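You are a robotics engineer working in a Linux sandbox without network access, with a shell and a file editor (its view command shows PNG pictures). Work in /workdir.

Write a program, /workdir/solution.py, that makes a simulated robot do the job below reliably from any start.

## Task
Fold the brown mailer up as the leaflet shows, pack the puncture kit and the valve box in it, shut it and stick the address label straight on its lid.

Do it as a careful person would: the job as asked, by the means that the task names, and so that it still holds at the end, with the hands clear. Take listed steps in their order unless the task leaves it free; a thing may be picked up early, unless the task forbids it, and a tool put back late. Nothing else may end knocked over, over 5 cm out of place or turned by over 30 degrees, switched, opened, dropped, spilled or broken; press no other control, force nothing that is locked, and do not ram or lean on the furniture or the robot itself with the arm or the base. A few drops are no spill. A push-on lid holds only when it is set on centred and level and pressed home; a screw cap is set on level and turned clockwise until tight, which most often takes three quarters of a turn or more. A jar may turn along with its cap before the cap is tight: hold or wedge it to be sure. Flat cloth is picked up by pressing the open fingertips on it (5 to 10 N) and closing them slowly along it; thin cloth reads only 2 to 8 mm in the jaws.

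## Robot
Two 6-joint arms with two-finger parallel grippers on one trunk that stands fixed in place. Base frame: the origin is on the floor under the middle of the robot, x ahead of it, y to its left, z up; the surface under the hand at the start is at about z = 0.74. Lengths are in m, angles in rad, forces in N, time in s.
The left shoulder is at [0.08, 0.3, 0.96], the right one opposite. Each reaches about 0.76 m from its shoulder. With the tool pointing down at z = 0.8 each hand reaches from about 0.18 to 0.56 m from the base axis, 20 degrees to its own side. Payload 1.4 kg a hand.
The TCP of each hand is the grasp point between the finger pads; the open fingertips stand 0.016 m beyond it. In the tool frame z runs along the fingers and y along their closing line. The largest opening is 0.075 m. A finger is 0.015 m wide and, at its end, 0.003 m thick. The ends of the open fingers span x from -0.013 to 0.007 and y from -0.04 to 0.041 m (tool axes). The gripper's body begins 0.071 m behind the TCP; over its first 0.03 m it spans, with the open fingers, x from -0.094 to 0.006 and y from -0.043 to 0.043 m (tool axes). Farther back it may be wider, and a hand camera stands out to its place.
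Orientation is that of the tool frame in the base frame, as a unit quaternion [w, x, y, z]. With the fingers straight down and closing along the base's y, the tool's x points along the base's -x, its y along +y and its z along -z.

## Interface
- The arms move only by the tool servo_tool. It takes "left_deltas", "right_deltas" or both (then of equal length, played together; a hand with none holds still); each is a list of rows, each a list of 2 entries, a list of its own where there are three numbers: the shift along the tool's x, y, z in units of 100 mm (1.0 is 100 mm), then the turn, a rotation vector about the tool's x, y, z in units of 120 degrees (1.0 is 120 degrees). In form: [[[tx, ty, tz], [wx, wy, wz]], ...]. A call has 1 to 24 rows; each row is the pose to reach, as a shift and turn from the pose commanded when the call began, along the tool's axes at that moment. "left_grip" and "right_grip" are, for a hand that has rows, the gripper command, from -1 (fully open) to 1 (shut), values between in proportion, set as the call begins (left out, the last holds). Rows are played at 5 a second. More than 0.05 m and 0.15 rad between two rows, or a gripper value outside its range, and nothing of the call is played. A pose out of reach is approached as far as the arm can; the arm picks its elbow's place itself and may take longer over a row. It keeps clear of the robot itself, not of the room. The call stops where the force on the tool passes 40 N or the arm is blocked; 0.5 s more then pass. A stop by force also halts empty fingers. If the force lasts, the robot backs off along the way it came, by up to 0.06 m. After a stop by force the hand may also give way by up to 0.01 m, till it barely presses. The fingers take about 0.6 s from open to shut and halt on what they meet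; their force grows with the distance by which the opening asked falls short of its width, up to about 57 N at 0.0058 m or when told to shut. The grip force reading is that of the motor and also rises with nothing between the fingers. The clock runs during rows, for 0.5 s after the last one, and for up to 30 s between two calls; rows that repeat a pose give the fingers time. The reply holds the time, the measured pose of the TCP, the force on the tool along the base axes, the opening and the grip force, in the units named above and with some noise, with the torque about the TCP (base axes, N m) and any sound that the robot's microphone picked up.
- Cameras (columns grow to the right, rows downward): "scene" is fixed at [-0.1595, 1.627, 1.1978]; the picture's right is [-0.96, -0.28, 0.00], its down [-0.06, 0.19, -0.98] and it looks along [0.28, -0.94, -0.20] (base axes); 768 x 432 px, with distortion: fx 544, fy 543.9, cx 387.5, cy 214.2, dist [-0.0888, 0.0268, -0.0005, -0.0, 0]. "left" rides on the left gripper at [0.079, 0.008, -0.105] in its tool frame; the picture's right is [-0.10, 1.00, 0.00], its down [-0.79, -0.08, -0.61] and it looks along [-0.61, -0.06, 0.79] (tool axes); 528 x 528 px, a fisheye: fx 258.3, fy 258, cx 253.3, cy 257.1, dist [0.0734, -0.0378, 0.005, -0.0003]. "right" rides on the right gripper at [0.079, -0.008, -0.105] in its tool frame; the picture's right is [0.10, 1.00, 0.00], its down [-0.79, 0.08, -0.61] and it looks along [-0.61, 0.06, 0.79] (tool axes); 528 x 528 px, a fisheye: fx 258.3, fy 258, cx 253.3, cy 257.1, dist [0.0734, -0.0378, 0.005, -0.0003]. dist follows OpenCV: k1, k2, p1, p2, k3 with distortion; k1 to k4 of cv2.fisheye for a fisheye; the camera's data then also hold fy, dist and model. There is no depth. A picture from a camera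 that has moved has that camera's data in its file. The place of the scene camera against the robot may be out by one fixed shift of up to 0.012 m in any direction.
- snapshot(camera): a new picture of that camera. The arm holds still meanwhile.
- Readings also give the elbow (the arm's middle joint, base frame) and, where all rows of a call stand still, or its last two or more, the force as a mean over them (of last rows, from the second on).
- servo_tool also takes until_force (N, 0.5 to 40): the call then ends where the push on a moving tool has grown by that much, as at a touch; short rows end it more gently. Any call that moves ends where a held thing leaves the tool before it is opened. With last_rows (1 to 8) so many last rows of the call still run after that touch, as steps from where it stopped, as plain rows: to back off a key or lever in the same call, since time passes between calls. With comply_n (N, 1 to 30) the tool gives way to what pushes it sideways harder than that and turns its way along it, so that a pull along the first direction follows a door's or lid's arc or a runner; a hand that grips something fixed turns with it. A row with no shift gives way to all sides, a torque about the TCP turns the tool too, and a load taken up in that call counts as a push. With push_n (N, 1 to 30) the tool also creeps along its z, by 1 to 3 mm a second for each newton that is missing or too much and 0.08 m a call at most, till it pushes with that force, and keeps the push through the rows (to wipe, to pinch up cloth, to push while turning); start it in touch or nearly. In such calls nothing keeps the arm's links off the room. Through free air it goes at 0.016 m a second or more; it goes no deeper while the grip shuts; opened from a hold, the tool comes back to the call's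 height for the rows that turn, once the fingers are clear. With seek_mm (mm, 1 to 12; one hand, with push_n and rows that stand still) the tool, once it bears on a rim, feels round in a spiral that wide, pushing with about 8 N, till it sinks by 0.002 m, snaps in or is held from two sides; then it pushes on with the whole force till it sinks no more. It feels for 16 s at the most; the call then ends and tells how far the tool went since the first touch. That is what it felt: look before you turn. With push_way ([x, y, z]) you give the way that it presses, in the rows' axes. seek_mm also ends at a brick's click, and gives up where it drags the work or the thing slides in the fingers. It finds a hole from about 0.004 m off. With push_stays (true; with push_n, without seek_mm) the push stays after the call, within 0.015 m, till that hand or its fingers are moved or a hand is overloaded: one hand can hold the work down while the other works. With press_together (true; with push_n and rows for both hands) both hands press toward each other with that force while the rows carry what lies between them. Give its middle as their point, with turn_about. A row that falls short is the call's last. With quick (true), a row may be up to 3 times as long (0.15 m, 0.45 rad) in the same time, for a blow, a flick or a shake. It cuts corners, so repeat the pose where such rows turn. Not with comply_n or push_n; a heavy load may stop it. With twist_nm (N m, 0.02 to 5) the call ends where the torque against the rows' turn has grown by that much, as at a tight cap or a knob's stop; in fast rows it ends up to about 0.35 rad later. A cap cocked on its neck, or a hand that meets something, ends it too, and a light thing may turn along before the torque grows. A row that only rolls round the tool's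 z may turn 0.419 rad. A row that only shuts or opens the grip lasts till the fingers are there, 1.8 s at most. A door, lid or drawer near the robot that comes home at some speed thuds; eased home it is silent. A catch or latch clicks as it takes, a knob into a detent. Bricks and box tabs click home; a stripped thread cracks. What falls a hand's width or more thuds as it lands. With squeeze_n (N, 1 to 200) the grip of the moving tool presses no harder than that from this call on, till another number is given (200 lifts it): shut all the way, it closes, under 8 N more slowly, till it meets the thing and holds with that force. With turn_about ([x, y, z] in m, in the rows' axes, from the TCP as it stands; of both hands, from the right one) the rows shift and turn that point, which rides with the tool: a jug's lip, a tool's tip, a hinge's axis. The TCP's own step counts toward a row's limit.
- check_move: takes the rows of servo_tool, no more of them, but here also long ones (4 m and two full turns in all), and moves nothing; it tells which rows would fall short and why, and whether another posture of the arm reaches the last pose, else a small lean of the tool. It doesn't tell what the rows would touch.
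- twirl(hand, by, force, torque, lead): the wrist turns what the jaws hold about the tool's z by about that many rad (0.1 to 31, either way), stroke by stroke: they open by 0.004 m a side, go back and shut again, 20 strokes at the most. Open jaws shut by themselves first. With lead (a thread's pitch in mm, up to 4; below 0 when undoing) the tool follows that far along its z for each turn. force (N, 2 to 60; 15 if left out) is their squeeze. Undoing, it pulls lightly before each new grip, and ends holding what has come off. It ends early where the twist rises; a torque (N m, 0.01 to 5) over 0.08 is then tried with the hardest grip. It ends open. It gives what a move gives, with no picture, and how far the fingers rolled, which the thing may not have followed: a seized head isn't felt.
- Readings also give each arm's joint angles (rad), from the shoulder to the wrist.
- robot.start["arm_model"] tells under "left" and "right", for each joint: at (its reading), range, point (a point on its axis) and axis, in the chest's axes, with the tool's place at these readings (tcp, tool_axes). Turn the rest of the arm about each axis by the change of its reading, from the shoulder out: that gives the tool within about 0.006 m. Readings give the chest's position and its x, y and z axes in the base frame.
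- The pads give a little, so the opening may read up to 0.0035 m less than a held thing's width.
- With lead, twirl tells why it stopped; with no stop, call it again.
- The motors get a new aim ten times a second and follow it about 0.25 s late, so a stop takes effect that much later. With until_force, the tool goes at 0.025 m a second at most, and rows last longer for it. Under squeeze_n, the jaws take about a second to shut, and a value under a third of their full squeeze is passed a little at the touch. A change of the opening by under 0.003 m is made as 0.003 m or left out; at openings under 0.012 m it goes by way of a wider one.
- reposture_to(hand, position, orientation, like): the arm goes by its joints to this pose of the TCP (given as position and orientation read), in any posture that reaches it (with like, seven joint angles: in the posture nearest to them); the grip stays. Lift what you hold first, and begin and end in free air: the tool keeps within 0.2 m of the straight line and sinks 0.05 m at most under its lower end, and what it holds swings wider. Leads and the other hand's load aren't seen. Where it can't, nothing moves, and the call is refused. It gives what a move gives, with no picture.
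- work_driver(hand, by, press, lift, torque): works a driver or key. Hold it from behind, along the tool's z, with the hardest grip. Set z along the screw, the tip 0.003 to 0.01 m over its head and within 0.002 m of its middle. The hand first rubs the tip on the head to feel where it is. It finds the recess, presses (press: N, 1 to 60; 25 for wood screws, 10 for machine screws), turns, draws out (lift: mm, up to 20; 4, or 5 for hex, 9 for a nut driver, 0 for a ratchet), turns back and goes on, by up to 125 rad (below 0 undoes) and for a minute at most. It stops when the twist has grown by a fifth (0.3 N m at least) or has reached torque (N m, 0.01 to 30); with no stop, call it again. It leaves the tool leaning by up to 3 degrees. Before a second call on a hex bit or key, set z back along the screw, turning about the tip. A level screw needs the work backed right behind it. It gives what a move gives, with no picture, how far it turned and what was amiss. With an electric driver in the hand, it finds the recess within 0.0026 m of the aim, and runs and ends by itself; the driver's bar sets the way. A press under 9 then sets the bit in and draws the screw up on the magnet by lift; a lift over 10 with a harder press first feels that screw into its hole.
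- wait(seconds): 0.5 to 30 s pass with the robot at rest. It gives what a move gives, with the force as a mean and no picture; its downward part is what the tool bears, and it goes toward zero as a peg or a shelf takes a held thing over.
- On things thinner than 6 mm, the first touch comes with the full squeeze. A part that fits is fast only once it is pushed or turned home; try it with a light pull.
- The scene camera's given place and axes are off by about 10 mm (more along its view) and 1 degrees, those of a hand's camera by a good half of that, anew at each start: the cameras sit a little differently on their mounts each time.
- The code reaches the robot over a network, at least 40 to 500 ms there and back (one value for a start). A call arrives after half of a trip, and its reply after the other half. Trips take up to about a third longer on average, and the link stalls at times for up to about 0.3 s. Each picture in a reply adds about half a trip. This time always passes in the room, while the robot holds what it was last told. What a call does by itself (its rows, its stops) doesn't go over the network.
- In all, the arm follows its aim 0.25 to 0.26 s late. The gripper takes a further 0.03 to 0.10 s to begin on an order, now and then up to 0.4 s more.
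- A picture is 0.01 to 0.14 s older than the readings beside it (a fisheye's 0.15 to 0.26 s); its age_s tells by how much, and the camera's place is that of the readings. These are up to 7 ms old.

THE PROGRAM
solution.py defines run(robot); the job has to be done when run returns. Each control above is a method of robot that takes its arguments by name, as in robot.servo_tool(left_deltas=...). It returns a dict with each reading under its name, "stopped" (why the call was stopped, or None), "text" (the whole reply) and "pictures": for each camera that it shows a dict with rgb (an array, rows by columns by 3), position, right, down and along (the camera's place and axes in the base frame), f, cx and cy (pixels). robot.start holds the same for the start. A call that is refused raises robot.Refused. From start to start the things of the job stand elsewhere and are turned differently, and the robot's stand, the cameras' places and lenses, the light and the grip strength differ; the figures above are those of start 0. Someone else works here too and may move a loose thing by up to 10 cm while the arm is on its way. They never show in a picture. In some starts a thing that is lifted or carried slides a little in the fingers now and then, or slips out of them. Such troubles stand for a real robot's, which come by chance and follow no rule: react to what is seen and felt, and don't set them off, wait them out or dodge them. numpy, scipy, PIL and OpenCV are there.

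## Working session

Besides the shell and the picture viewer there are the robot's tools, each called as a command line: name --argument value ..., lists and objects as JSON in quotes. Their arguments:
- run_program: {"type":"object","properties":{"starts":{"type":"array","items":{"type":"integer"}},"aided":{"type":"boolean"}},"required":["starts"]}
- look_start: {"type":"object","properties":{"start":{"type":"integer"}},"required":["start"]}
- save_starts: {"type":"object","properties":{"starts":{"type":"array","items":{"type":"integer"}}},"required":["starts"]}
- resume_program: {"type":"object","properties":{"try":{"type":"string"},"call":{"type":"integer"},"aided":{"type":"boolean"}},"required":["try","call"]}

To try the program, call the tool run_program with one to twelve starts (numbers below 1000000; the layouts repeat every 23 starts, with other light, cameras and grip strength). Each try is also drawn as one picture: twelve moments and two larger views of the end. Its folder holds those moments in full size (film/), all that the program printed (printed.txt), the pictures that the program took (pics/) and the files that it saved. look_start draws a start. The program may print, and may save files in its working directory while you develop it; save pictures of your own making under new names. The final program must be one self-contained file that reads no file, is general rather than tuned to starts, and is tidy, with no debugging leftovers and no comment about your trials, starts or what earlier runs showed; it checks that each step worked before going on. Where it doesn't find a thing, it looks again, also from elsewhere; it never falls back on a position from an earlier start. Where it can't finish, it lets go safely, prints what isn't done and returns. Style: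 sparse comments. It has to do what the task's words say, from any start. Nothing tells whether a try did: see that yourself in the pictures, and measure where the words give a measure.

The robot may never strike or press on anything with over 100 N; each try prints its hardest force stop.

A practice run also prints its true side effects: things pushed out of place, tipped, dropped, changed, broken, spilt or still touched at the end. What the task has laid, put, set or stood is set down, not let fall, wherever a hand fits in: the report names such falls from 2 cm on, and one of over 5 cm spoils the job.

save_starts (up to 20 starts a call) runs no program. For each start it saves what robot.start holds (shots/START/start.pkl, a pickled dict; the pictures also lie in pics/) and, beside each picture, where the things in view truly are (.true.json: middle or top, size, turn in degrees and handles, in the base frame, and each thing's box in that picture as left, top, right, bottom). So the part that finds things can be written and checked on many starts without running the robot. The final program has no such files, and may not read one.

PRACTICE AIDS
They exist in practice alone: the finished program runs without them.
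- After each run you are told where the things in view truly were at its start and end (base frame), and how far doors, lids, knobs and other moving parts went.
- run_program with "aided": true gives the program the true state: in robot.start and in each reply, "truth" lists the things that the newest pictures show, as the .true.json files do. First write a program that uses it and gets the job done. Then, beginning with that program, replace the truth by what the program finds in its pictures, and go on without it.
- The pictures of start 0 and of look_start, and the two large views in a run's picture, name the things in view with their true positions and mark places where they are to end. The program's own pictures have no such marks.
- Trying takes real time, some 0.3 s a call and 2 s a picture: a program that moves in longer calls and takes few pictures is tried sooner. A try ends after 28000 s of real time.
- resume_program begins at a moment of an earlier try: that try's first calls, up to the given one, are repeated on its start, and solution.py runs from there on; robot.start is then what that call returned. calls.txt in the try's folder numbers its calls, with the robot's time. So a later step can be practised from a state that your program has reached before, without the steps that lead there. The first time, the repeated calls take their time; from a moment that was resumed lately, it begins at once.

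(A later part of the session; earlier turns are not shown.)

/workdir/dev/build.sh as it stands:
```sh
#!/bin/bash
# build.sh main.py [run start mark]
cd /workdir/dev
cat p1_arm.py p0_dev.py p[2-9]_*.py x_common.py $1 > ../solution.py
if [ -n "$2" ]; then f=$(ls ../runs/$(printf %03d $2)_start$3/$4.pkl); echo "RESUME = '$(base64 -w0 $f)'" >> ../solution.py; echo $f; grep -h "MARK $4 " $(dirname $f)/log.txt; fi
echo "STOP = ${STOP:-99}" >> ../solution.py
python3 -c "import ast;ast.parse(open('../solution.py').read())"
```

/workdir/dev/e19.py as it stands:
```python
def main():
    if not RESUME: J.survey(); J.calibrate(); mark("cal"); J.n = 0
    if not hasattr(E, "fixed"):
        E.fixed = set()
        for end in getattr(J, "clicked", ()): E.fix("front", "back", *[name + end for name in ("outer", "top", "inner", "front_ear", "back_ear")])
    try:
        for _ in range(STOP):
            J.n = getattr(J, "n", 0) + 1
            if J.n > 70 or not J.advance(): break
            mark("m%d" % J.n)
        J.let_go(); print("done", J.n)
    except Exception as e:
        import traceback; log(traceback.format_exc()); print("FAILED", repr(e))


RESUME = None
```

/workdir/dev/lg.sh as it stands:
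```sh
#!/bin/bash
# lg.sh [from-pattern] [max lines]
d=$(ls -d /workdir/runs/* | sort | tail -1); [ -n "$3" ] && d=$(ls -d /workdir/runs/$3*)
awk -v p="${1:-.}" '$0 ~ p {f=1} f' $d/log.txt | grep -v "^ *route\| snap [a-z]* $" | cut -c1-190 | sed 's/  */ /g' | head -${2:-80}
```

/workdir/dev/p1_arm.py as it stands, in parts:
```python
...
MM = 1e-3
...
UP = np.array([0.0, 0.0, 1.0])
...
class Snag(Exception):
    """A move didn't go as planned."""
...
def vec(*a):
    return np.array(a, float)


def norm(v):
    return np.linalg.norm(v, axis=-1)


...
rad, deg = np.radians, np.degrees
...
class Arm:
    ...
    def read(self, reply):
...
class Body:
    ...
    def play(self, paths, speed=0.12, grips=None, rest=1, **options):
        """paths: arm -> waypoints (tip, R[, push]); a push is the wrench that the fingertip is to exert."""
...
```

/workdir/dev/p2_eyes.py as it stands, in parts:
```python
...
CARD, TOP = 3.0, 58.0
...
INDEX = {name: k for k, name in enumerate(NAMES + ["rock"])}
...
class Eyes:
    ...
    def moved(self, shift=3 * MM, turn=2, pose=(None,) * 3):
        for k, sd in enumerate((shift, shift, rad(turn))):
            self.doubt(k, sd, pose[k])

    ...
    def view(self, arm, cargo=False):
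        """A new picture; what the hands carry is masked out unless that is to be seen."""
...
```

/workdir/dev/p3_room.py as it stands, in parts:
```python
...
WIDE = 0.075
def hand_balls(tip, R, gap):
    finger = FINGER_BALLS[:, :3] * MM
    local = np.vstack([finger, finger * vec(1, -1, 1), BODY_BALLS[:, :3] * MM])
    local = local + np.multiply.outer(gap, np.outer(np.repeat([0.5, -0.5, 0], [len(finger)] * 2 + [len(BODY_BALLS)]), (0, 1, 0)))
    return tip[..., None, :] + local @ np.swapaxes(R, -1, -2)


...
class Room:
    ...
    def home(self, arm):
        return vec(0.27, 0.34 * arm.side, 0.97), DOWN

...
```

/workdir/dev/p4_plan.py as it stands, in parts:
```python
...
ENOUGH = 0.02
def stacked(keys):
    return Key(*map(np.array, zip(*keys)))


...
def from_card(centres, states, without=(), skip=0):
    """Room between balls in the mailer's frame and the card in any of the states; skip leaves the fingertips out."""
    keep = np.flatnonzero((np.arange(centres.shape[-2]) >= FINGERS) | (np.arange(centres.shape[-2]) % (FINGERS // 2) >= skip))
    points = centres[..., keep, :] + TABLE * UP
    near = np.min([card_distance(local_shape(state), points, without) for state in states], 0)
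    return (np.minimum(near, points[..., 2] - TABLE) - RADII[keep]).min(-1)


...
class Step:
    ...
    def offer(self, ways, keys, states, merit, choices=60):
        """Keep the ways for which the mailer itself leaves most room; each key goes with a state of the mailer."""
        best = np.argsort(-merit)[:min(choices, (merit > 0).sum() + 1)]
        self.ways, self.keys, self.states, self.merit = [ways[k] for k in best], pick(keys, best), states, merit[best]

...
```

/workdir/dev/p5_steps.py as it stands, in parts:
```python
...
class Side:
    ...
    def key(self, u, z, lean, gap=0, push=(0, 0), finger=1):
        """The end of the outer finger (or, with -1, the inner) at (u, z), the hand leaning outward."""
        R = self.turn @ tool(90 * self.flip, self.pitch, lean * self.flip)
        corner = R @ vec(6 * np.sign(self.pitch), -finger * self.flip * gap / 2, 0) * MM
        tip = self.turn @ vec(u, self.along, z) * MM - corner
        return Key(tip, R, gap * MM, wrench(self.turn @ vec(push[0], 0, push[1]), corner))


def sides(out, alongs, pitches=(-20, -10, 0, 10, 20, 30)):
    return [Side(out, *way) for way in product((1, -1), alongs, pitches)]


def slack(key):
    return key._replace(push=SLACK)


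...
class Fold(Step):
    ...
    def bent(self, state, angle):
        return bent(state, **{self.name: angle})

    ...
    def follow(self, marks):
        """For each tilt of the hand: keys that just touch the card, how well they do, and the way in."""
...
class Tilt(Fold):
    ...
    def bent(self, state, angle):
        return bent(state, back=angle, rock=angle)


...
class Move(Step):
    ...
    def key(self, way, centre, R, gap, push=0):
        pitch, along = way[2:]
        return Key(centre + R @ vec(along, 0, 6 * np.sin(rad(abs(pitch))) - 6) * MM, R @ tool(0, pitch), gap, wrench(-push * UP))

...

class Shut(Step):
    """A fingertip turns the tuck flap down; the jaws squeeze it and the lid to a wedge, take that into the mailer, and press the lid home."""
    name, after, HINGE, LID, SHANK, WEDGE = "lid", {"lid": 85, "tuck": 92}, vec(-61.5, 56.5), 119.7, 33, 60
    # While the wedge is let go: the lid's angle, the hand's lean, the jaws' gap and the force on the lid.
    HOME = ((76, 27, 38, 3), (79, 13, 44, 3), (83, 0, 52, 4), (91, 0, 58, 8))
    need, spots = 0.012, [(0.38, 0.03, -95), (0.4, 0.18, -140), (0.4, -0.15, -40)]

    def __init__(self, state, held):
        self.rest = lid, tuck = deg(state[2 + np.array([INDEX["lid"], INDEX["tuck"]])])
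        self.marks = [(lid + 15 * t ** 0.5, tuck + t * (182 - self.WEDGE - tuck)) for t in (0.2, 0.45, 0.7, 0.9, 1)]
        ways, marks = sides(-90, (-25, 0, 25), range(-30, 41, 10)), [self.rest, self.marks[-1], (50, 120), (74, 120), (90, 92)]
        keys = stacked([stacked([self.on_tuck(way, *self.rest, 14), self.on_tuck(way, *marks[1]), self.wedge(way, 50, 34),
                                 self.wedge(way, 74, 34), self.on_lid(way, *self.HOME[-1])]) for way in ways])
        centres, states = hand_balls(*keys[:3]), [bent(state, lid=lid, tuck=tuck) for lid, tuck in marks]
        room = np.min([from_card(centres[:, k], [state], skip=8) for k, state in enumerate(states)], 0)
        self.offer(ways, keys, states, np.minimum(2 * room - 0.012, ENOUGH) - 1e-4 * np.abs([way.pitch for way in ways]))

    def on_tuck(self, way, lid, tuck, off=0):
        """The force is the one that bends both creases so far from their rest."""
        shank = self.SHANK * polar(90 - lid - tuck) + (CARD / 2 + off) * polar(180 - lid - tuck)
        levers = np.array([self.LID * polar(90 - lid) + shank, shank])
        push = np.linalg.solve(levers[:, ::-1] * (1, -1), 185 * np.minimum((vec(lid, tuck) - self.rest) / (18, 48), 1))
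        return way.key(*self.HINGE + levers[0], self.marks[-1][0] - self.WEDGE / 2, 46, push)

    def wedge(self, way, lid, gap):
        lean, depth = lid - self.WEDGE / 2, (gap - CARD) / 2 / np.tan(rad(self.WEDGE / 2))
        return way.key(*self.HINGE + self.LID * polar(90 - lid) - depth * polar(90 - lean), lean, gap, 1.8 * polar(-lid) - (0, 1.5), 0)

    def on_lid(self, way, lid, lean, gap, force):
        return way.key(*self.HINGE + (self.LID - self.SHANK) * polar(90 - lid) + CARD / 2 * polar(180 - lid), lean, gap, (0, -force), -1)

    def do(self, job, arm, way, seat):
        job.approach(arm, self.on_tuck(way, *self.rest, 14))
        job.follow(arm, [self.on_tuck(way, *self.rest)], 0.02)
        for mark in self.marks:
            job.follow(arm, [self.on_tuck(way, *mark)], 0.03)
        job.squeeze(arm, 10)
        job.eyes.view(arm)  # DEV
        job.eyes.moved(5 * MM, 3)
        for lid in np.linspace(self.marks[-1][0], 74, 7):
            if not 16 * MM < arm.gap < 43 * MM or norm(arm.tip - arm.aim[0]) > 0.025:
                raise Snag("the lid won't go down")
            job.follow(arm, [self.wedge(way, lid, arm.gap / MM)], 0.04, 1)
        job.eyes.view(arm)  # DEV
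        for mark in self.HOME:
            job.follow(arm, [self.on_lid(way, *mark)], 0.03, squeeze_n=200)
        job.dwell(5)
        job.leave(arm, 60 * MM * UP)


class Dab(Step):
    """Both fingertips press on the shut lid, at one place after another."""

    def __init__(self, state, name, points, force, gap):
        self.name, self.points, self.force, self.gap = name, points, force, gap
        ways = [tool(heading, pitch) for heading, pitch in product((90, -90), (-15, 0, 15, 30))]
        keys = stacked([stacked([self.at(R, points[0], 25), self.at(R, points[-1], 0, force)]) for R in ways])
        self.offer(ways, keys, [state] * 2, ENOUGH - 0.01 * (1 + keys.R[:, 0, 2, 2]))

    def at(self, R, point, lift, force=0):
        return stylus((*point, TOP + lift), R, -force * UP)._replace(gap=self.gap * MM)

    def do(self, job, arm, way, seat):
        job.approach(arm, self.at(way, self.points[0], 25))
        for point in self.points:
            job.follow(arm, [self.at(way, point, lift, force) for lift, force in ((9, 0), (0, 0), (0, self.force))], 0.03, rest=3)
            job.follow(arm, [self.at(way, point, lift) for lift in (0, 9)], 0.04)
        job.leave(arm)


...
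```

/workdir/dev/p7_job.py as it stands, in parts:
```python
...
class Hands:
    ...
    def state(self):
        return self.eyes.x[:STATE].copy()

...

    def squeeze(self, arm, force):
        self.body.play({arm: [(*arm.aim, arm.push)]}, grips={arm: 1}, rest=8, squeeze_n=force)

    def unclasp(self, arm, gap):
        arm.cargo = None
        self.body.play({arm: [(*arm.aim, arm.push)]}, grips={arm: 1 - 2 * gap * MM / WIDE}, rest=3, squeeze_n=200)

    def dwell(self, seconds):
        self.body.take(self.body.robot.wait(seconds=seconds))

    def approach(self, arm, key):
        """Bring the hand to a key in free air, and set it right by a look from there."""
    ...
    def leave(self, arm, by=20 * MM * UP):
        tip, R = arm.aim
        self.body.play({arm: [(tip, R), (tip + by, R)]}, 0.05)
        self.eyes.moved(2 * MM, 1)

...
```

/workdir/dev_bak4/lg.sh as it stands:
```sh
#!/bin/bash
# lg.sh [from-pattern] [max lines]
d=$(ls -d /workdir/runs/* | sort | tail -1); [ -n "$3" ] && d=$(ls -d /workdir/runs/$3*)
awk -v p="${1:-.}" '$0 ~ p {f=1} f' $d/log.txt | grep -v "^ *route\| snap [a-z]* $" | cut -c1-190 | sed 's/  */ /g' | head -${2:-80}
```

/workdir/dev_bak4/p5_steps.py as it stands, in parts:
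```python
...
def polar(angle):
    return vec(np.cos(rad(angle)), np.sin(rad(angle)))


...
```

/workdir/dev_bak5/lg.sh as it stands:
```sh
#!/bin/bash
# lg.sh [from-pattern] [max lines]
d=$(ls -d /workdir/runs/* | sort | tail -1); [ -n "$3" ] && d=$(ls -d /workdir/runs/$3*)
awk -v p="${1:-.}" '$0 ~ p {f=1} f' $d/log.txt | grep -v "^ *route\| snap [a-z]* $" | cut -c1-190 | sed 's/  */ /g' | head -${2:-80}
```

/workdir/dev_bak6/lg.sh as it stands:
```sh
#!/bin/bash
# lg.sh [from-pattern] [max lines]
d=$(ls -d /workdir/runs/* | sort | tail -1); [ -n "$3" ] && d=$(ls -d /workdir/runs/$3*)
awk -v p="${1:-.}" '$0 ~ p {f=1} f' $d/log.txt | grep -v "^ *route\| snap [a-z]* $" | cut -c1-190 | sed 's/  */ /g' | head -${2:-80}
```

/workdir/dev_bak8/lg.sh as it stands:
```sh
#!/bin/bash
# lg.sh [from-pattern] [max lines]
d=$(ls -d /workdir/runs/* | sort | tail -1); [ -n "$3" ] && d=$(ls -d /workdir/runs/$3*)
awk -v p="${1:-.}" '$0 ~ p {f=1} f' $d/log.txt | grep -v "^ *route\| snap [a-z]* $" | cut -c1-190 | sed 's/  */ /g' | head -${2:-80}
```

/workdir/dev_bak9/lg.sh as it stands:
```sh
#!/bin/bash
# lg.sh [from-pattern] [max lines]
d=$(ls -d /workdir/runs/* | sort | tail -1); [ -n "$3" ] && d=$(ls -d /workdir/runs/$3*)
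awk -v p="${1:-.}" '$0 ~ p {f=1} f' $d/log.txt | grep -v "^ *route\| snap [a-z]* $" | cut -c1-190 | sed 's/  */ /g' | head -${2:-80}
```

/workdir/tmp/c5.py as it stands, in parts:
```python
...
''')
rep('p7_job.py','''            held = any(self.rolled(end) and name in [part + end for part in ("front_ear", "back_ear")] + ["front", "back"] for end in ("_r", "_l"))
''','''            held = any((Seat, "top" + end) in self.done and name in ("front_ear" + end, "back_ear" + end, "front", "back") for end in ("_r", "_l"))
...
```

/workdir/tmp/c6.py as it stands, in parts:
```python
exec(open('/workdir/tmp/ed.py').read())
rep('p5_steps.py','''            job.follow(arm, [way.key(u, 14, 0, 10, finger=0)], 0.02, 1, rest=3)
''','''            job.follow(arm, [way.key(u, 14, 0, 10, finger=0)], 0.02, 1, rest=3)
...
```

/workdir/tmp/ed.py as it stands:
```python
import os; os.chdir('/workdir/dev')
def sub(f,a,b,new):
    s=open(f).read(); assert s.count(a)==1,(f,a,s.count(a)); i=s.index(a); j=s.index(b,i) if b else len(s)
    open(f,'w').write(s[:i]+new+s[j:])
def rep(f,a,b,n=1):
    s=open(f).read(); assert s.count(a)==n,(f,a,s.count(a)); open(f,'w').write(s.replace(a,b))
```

```bash
cd /workdir/dev; ./lg.sh . 200 | grep -v "^ try" | tail -60
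```

```text
PLAN Shut lid 1.4 left [1, 0, 20] seat 
771 r [ 319.4 -155.8 229.3] e [ 1.6 1.8 -0.7] F [0. 1. 1.] g 40.3/0 
772 l [-20.2 -31.7 239.8] e [ -25.8 -100.6 34.2] F [-4. -1. -2.] g 45.5/0 w[ 24.3 5.7 -48.6] 
773 l [ 4.9 69.2 207.1] e [-0.7 0.3 1.6] F [-3. -3. -1.] g 45.5/0 
 fit 0.99 [222] off [-2.1 2.6] 0.7 {'top_r': (90, 93), 'inner_r': (90, 87), 'top_l': (90, 82), 'inner_l': (90, 98)}
775 l [ 5.7 69.3 207.1] e [0.1 0.4 1.6] F [3. 2. 2.] g 45.5/0 
776 l [ 5.2 60.7 195.4] e [-0.4 0.9 0.5] F [3. 3. 2.] g 45.5/0 tuck=50 lid=2
777 l [ 5.7 38.6 182.8] e [ 0.1 -0.6 -1. ] F [2. 2. 4.] g 45.5/0 tuck=65 lid=8
778 l [ 5.9 30.3 169.8] e [ 0.2 0.4 -0.8] F [2. 2. 4.] g 45.7/1 tuck=85 lid=11 back=91
779 l [ 5.5 29.4 157.1] e [-0.1 2.6 -0.8] F [2. 1. 5.] g 45.7/1 tuck=107 lid=13
780 l [ 5.1 30.7 147.4] e [-0.6 2.8 -1.4] F [-1. -1. 5.] g 45.7/1 tuck=119 lid=11
781 l [ 4.3 34.9 136.6] e [-1.3 5.5 -8.4] F [2. 1. 4.] g 45.7/1 tuck=127 lid=4
782 l [ 1.8 41. 128.7] e [ -3.8 11.7 -16.2] F [2. 1. 2.] g 9.4/10 w[ 1.9 0.9 -0.3] mailer=(323, 2, 742, -75, 0) kit=(330, -25, 751, -166, 0) box=(318, 34, 751, 13, 0) tuck=172 lid=-5 ba
SNAG Snag the lid won't go down
784 l [ 1.6 39.9 128.9] e [ -4.1 10.6 -16. ] F [1. 0. 1.] g 23.6/2 w[ 1.6 0.9 -0.3] mailer=(323, 2, 745, -75, 3) kit=(331, -25, 754, -166, 3) box=(318, 34, 754, 13, 3) tuck=156 lid=-4
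785 l [ -7.3 37.3 170.7] e [-1. -0.4 -6. ] F [ 0. 0. -2.] g 23.8/2 mailer=(349, 17, 771, -76, 13) kit=(355, -10, 780, -166, 13) box=(342, 48, 781, 13, 13) lid=-3
786 l [-339.4 13.6 229.9] e [ 0.6 -0. -0.1] F [0. 1. 1.] g 23.2/0 mailer=(305, 322, 741, -10, 0) kit=(329, 310, 751, -101, 0) box=(274, 327, 751, 79, 0) tuck=97 lid=0 top_r=92.4
787 r [195.5 -60.7 200.7] e [204.3 11.5 -3.4] F [0. 1. 0.] g 40.3/0 w[-20.1 7.1 -69.3] 
788 r [ -7.4 -71.5 203.3] e [ 1.5 0.7 -0.8] F [-1. 2. 1.] g 40.3/0 
790 l [-30.8 122.6 212.4] e [-0.7 0.9 1.1] F [-4. -5. -2.] g 23.2/0 inner_r=86.8
 amiss set() 0.22388059701492538
 SEEN 0.22 [342.9 7.6 -75.3] {} off [ 37.9 -314.4] -65.3 {'tuck': (49, 97), 'inner_r': (90, 87), 'top_l': (90, 82)} clicks 4
793 r [ -41.6 -119.7 220.4] e [-0.6 0.5 -2.6] F [ 3. 0. -1.] g 40.3/0 
795 l [-18. 71.1 241.5] e [-0. -0.5 1.1] F [2. 4. 1.] g 23.2/0 
 amiss set() 1.0
 SEEN 1.00 [31.2 33.6 78.3] {} off [-273.8 -288.4] 88.3 {'tuck': (49, 97), 'inner_r': (90, 87), 'top_l': (90, 82), 'inner_l': (90, 98)} clicks 4
798 r [ 15.7 -66.6 240.2] e [ 66.7 -124. -34.7] F [ 1. -0. -2.] g 40.3/0 w[-20.7 -5.3 -9.1] 
 !! None ["right hand out of reach, approached as far as the arm can: row 6 (row 6: the arm would meet the robot's body; short by 0.027 m and 0.087 rad)"]
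799 r [ 60.8 -199.7 262.6] e [ 111.8 -257.1 -12.3] F [2. 1. 2.] g 40.3/0 w[-40.6 -11.3 -17.7] 
Traceback (most recent call last):
 File "solution.py", line 2766, in main
 if J.n > 70 or not J.advance(): break
 ~~~~~~~~~^^
 File "solution.py", line 2698, in advance
 self.take_stock(before)
 ~~~~~~~~~~~~~~~^^^^^^^^
 File "solution.py", line 2659, in take_stock
 views = self.inspect(before)
 File "solution.py", line 2459, in inspect
 self.room.go(arm, *pose, speed=0.18)
 ~~~~~~~~~~~~^^^^^^^^^^^^^^^^^^^^^^^^
 File "solution.py", line 1189, in go
 self.body.play({arm: list(zip(*forward(arm.side, way)))}, speed, None if gap is None else {arm: 1 - 2 * gap / WIDE})
 ~~~~~~~~~~~~~~^^^^^^^^^^^^^^^^^^^^^^^^^^^^^^^^^^^^^^^^^^^^^^^^^^^^^^^^^^^^^^^^^^^^^^^^^^^^^^^^^^^^^^^^^^^^^^^^^^^^^^
 File "solution.py", line 318, in play
 return self.send(commands, **options)
 ~~~~~~~~~^^^^^^^^^^^^^^^^^^^^^
 File "solution.py", line 344, in send
 raise Snag("out of reach")
<run_path>.Snag: out of reach
```

```bash
cd /workdir/dev; cat > /workdir/tmp/e1.py <<'EOF'
exec(open('/workdir/tmp/ed.py').read())
sub('p5_steps.py', 'class Shut(Step):', 'class Dab(Step):', '''class Shut(Step):
    """A fingertip turns the tuck flap down; the jaws close on it and the lid as on a wedge, take that into the mailer, and press the lid home."""
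    name, after, HINGE, LID, SHANK, TUCK, GAP = "lid", {"lid": 85, "tuck": 92}, vec(-61.5, 56.5), 119.7, 33, 120, 34
    # While the wedge is let go: the lid's angle, the hand's lean, the jaws' gap and the force on the lid.
    HOME = ((76, 27, 38, 3), (79, 13, 44, 3), (83, 0, 52, 4), (91, 0, 58, 8))
    need, spots = 0.012, [(0.38, 0.03, -95), (0.4, 0.18, -140), (0.4, -0.15, -40)]

    def __init__(self, state, held):
        self.rest = lid, tuck = deg(state[2 + np.array([INDEX["lid"], INDEX["tuck"]])])
        self.marks = [(lid + 16 * t ** 0.5, tuck + t * (self.TUCK - tuck)) for t in (0.2, 0.45, 0.7, 0.95)]
        ways, marks = sides(-90, (-25, 0, 25), range(-30, 41, 10)), [self.rest, self.marks[-1], (50, self.TUCK), (74, self.TUCK), (90, 92)]
        keys = stacked([stacked([self.on_tuck(way, *self.rest, 14), self.on_tuck(way, *marks[1]), self.wedge(way, 50),
                                 self.wedge(way, 74), self.on_lid(way, *self.HOME[-1])]) for way in ways])
        centres, states = hand_balls(*keys[:3]), [bent(state, lid=lid, tuck=tuck) for lid, tuck in marks]
        room = np.min([from_card(centres[:, k], [state], skip=8) for k, state in enumerate(states)], 0)
        self.offer(ways, keys, states, np.minimum(2 * room - 0.012, ENOUGH) - 1e-4 * np.abs([way.pitch for way in ways]))

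    def lean(self, lid):
        return lid + self.TUCK / 2 - 90

    def on_tuck(self, way, lid, tuck, off=0):
        """The force is the one that bends both creases so far from their rest."""
        shank = self.SHANK * polar(90 - lid - tuck) + (CARD / 2 + off) * polar(180 - lid - tuck)
        levers = np.array([self.LID * polar(90 - lid) + shank, shank])
        push = np.linalg.solve(levers[:, ::-1] * (1, -1), (185, 170) * np.minimum((vec(lid, tuck) - self.rest) / (18, 48), 1))
        return way.key(*self.HINGE + levers[0], self.lean(self.marks[-1][0]), 46, push)

    def wedge(self, way, lid):
        depth = (self.GAP - CARD) / 2 * np.tan(rad(self.TUCK / 2))
        point = self.HINGE + self.LID * polar(90 - lid) - depth * polar(90 - self.lean(lid))
        return way.key(*point, self.lean(lid), self.GAP, 1.8 * polar(-lid) - (0, 1.5), 0)

    def on_lid(self, way, lid, lean, gap, force):
        return way.key(*self.HINGE + (self.LID - self.SHANK) * polar(90 - lid) + CARD / 2 * polar(180 - lid), lean, gap, (0, -force), -1)

    def do(self, job, arm, way, seat):
        job.approach(arm, self.on_tuck(way, *self.rest, 14))
        job.follow(arm, [self.on_tuck(way, *self.rest)], 0.02)
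        for mark in self.marks:
            job.follow(arm, [self.on_tuck(way, *mark)], 0.03)
        job.squeeze(arm, 10, self.GAP)
        job.eyes.view(arm)  # DEV
        job.eyes.moved(5 * MM, 3)
        for lid in np.linspace(self.marks[-1][0], 74, 7):
            job.follow(arm, [self.wedge(way, lid)], 0.04)
            if norm(arm.tip - arm.aim[0]) > 0.022:
                job.follow(arm, [slack(self.wedge(way, max(lid - 35, self.rest[0])))], 0.04)
                job.unclasp(arm, 75)
                job.leave(arm, -0.06 * arm.aim[1][:, 2])
                raise Snag("the lid won't go down")
        job.eyes.view(arm)  # DEV
        for mark in self.HOME:
            job.follow(arm, [self.on_lid(way, *mark)], 0.03, squeeze_n=200)
        job.dwell(5)
        job.leave(arm, 60 * MM * UP)


''')
rep('p7_job.py', '''    def squeeze(self, arm, force):
        self.body.play({arm: [(*arm.aim, arm.push)]}, grips={arm: 1}, rest=8, squeeze_n=force)''', '''    def squeeze(self, arm, force, gap=0):
        self.body.play({arm: [(*arm.aim, arm.push)]}, grips={arm: 1 - 2 * gap * MM / WIDE}, rest=8, squeeze_n=force)''')
EOF
python3 /workdir/tmp/e1.py; STOP=2 ./build.sh e19.py 70 5 m30; grep -n "tuck" p2_eyes.py | head
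```

```text
../runs/070_start5/m30.pkl
MARK m30 770
120:        "tuck": ("lid", (0, 236.2), (1, 0), both([(68, 236.2), (68, 266), (62.3, 278.4), (50, 283.8)])),
```

resume_program --try "070_start5" --call 770 --aided true

```text
start 5: the program ran to its end; ended at 1963 s after 48 calls; force stops 0; side effects: none; picture: runs/074_start5/film.png
truly, at the start (base frame, m): brown mailer middle [0.301, 0.09, 0.741], turned -167.0 degrees; puncture kit middle [0.268, 0.28, 0.748], turned 99.0 degrees; brown mailer inside top [0.302, 0.086, 0.743], turned -167.0 degrees; valve box middle [0.468, 0.365, 0.748], turned 43.0 degrees; address label middle [0.409, -0.286, 0.815], turned -63.0 degrees; brown mailer right back ear middle [0.217, -0.02, 0.741], turned to 0.0 degrees (shut 90.0, open 0.0); brown mailer front wall middle [0.281, 0.177, 0.741], turned to 0.0 degrees (shut 90.0, open 0.0); brown mailer back wall middle [0.321, 0.003, 0.741], turned to -0.0 degrees (shut 90.0, open 0.0); brown mailer left front ear middle [0.386, 0.2, 0.741], turned to -0.0 degrees (shut 90.0, open 0.0); brown mailer right lid wing middle [0.252, -0.104, 0.741], turned to 0.0 degrees (shut 90.0, open 0.0); brown mailer lid middle [0.341, -0.082, 0.741], turned to -0.0 degrees (shut 90.0, open 0.0); brown mailer right outer wall middle [0.193, 0.065, 0.741], turned to 0.0 degrees (shut 90.0, open 0.0); brown mailer left outer wall middle [0.409, 0.116, 0.741], turned to 0.0 degrees (shut 90.0, open 0.0); brown mailer right wall top middle [0.163, 0.058, 0.741], turned to -0.0 degrees (shut 90.0, open 0.0); brown mailer left wall top middle [0.439, 0.123, 0.741], turned to 0.0 degrees (shut 90.0, open 0.0); brown mailer right inner wall middle [0.133, 0.051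, 0.741], turned to -0.0 degrees (shut 90.0, open 0.0)
truly, at the end (base frame, m): brown mailer inside top [0.334, 0.004, 0.743], turned -76.0 degrees; address label middle [0.409, -0.286, 0.815], turned -63.0 degrees; label feeder middle [0.432, -0.274, 0.777], turned -63.0 degrees; brown mailer left wall top middle [0.31, 0.081, 0.797], turned to 81.6 degrees (shut 90.0, open 0.0); brown mailer left outer wall middle [0.309, 0.084, 0.769], turned to 89.6 degrees (shut 90.0, open 0.0); brown mailer right wall top middle [0.35, -0.075, 0.796], turned to 92.6 degrees (shut 90.0, open 0.0); brown mailer left inner wall middle [0.311, 0.077, 0.77], turned to 97.6 degrees (shut 90.0, open 0.0); brown mailer left lid wing middle [0.311, 0.072, 0.774], turned to 90.9 degrees (shut 90.0, open 0.0); brown mailer right outer wall middle [0.35, -0.078, 0.769], turned to 89.5 degrees (shut 90.0, open 0.0); brown mailer right inner wall middle [0.349, -0.071, 0.769], turned to 86.7 degrees (shut 90.0, open 0.0); brown mailer right lid wing middle [0.347, -0.067, 0.774], turned to 90.5 degrees (shut 90.0, open 0.0); brown mailer lid middle [0.33, 0.003, 0.794], turned to 90.9 degrees (shut 90.0, open 0.0); brown mailer front wall middle [0.27, -0.012, 0.769], turned to 89.1 degrees (shut 90.0, open 0.0); brown mailer tuck flap middle [0.273, -0.012, 0.768], turned to 88.6 degrees (shut 90.0, open 0.0); brown mailer back wall middle [0.389, 0.018, 0.769], turned to 91.3 degrees (shut 90.0, open 0.0); mailer leaflet middle [0.671, -0.291, 0.873], turned -89.0 degrees
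truly, parts that move: brown mailer right back ear turns from 90 (shut) to 0 (open) degrees: 0 at the start, 0 to 0 on the way, 0 at the end; brown mailer front wall turns from 90 (shut) to 0 (open) degrees: 0 at the start, 0 to 89.9 on the way, 89.1 at the end; brown mailer back wall turns from 90 (shut) to 0 (open) degrees: -0 at the start, -0 to 91.4 on the way, 91.3 at the end; brown mailer left front ear turns from 90 (shut) to 0 (open) degrees: -0 at the start, -0 to 89.5 on the way, 89.5 at the end; brown mailer right lid wing turns from 90 (shut) to 0 (open) degrees: 0 at the start, 0 to 90.5 on the way, 90.5 at the end; brown mailer lid turns from 90 (shut) to 0 (open) degrees: -0 at the start, -0 to 90.9 on the way, 90.9 at the end; brown mailer right outer wall turns from 90 (shut) to 0 (open) degrees: 0 at the start, 0 to 89.5 on the way, 89.5 at the end; brown mailer left outer wall turns from 90 (shut) to 0 (open) degrees: 0 at the start, 0 to 89.6 on the way, 89.6 at the end
done 32
```

```bash
cd /workdir/dev; ./lg.sh . 300 | grep -v "^ try" | tail -70
```

```text
PLAN Shut lid 1.4 left [1, 0, 20] seat 
771 r [ 319.2 -154.4 229.3] e [ 1.4 3.2 -0.7] F [0. 1. 1.] g 40.3/0 
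772 l [ -5.2 -23.4 229.1] e [-10.8 -92.3 23.3] F [-4. -1. -2.] g 45.5/0 w[ 21.2 5.4 -42.8] 
773 l [ 4.8 69.5 207. ] e [-0.9 0.6 1.2] F [-3. -3. -1.] g 45.5/0 
 fit 0.98 [222] off [-2.1 2.6] 0.7 {'top_r': (90, 93), 'inner_r': (90, 87), 'top_l': (90, 82), 'inner_l': (90, 98)}
775 l [ 4.7 69.5 207.5] e [-0.9 0.6 1.7] F [-1. -2. -2.] g 45.5/0 
776 l [ 5.4 60.9 195.6] e [-0.2 1.1 0.4] F [4. 4. 2.] g 45.5/0 lid=2
777 l [ 5.7 38.5 184. ] e [0.1 0.2 0.1] F [2. 3. 2.] g 45.5/0 tuck=64 lid=8 back=91
778 l [ 6. 27.8 170.8] e [ 0.3 -0.7 0.1] F [2. 2. 4.] g 45.5/1 tuck=82 lid=12
779 l [ 5.7 26.4 157.1] e [ 0.1 1.4 -0.9] F [2. 1. 5.] g 45.7/1 tuck=104 lid=14
780 l [ 5.2 27.6 146.6] e [-0.5 1.3 -0.3] F [ 1. -1. 4.] g 45.7/1 tuck=119 lid=13
781 l [ 4.6 31.3 141.4] e [-1. 5. -5.5] F [-0. -1. 4.] g 33.7/1 mailer=(344, 5, 741, -76, 0) kit=(349, -23, 751, -166, 0) box=(336, 35, 751, 13, 0) tuck=136 lid=9
783 l [ 3.3 20.1 142.1] e [-2.3 -2.7 -5.5] F [1. 1. 0.] g 33.7/2 mailer=(330, 3, 742, -75, 0) kit=(335, -25, 751, -166, 0) box=(322, 34, 751, 14, 0) tuck=135 lid=8
784 l [ 3.9 3.2 139.1] e [-1.8 -4.8 -0.7] F [2. 2. 3.] g 33.7/2 mailer=(323, 1, 741, -75, 0) kit=(328, -27, 751, -166, 0) box=(315, 33, 751, 13, 0) lid=15
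785 l [ 4.1 -10. 130.5] e [-1.5 -4.7 0.8] F [2. 2. 5.] g 33.7/2 tuck=136 lid=25
786 l [ 4.3 -22.1 118.7] e [-1.3 -5.5 1.4] F [ 2. -0. 4.] g 33.7/2 lid=37
787 l [ 3.8 -31.6 102. ] e [-1.9 -5.9 -1.3] F [-0. -1. 4.] g 33.8/2 tuck=138 lid=50
788 l [ 4.2 -37.6 86.3] e [-1.4 -5.2 -1.6] F [-0. -0. 5.] g 33.8/2 mailer=(324, 2, 741, -75, 0) kit=(329, -27, 751, -166, 0) box=(316, 33, 751, 14, 0) lid=62
789 l [ 4.5 -39.5 68.5] e [-1.1 -3.2 -3.1] F [ 0. -0. 4.] g 33.8/3 mailer=(328, 3, 741, -76, 0) kit=(332, -25, 751, -166, 0) box=(319, 34, 751, 13, 0) lid=75
791 l [ 4.7 -42.1 71.1] e [-0.9 -1.9 -1. ] F [-0. -1. 2.] g 38.3/3 mailer=(329, 3, 741, -76, 0) kit=(333, -25, 751, -166, 0) box=(320, 34, 751, 13, 0) tuck=129 lid=76
792 l [ 5.7 -42.6 75.3] e [0. 2.6 3.7] F [-3. -3. 6.] g 43.2/8 w[1.7 0. 0.2] mailer=(330, 3, 742, -76, 0) kit=(334, -25, 751, -166, 0) box=(321, 34, 751, 14, 0) tuck=121 lid=74
793 l [ 6.2 -47.8 69.5] e [ 0.5 2.5 -1.1] F [-2. -1. 2.] g 52.4/0 mailer=(330, 3, 741, -76, 0) kit=(333, -25, 751, -166, 0) lid=82 tuck=96
794 l [ 8. -50.1 60.4] e [2.4 4.1 1.9] F [ 0. 1. 12.] g 58.3/0 kit=(334, -25, 751, -166, 0) lid=91 tuck=89 front=89
796 l [ 4.9 -52.5 118.2] e [-0.8 1.7 -0.3] F [ 0. -0. -1.] g 58.3/0 
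797 l [ -99.7 -125.4 247.5] e [ 1.6 -0.1 1.3] F [2. 1. 1.] g 58.3/0 
799 r [132.7 36.8 253.1] e [ 2.7 3.2 -2.2] F [-1. -3. -2.] g 40.3/0 
 amiss set() 0.9631782945736435
 SEEN 0.96 [327.4 6.1 -75. ] {'lid': 82, 'tuck': 91} off [-2.6 3.1] 1.0 {'lid': (82, 91), 'top_r': (90, 93), 'inner_r': (90, 87), 'top_l': (90, 82), 'inner_l': (90, 98)} clicks 4
MARK m31 801
PLAN Dab lid 24.5 left (90, -15, 0) seat 
802 r [ 320.1 -143.7 228.7] e [ 0.7 1.5 -1.3] F [-1. 2. 1.] g 40.3/0 
803 l [-60.5 -94.5 175.4] e [-60.5 -43.7 90.8] F [ 0. -0. 0.] g 70.4/0 w[ 18. -18.9 -74.5] 
804 l [ -0.1 -51.4 85.7] e [-0.1 -0.6 1.1] F [-1. -1. 1.] g 70.4/0 
 fit 0.99 [236] off [-3.3 2.1] 1.0 {'lid': (82, 91), 'top_r': (90, 93), 'inner_r': (90, 87), 'top_l': (90, 82), 'inner_l': (90, 98)}
806 l [ -0.1 -51.6 85.2] e [-0.1 -0.8 0.6] F [-3. -1. 0.] g 70.4/0 
807 l [ 1.4 -53.1 59.3] e [ 1.4 -2.3 -0.3] F [-1. 0. 11.] g 70.2/0 
808 l [ 0.1 -52.7 66.6] e [ 0.1 -1.9 -1.9] F [-0. 0. -1.] g 70.4/0 
809 l [ 0.2 -52.7 87.6] e [ 0.2 -1.9 -0.9] F [-0. -0. -2.] g 70.4/0 
810 l [-103.7 58.5 125.5] e [-0.3 0.3 -1.5] F [1. 2. 1.] g 70.4/0 
812 r [ 53.5 48.5 170.9] e [ 0.8 -0. -2. ] F [ 0. -3. -0.] g 40.3/0 
 amiss set() 0.9258426966292135
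 SEEN 0.93 [327. 5.9 -75.4] {'lid': 85} off [-3. 2.9] 0.6 {'lid': (85, 91), 'top_r': (90, 93), 'inner_r': (90, 87), 'top_l': (90, 82), 'inner_l': (90, 98)} clicks 4
MARK m32 814
815 l [-103.5 57.1 125.5] e [-0.5 0.2 -1.5] F [ 1. 1. -1.] g 70.4/0 
816 r [ 53.6 49.6 170.9] e [ 0.4 1.4 -1.9] F [ 1. -2. -1.] g 40.3/0 
817 l [-336.5 28.2 230.2] e [ 1.1 -1. 0.2] F [1. 2. 1.] g 70.4/0 
818 r [ 320.6 -139.6 227.9] e [ 0.3 2.9 -2.1] F [1. 1. 0.] g 40.3/0 
```

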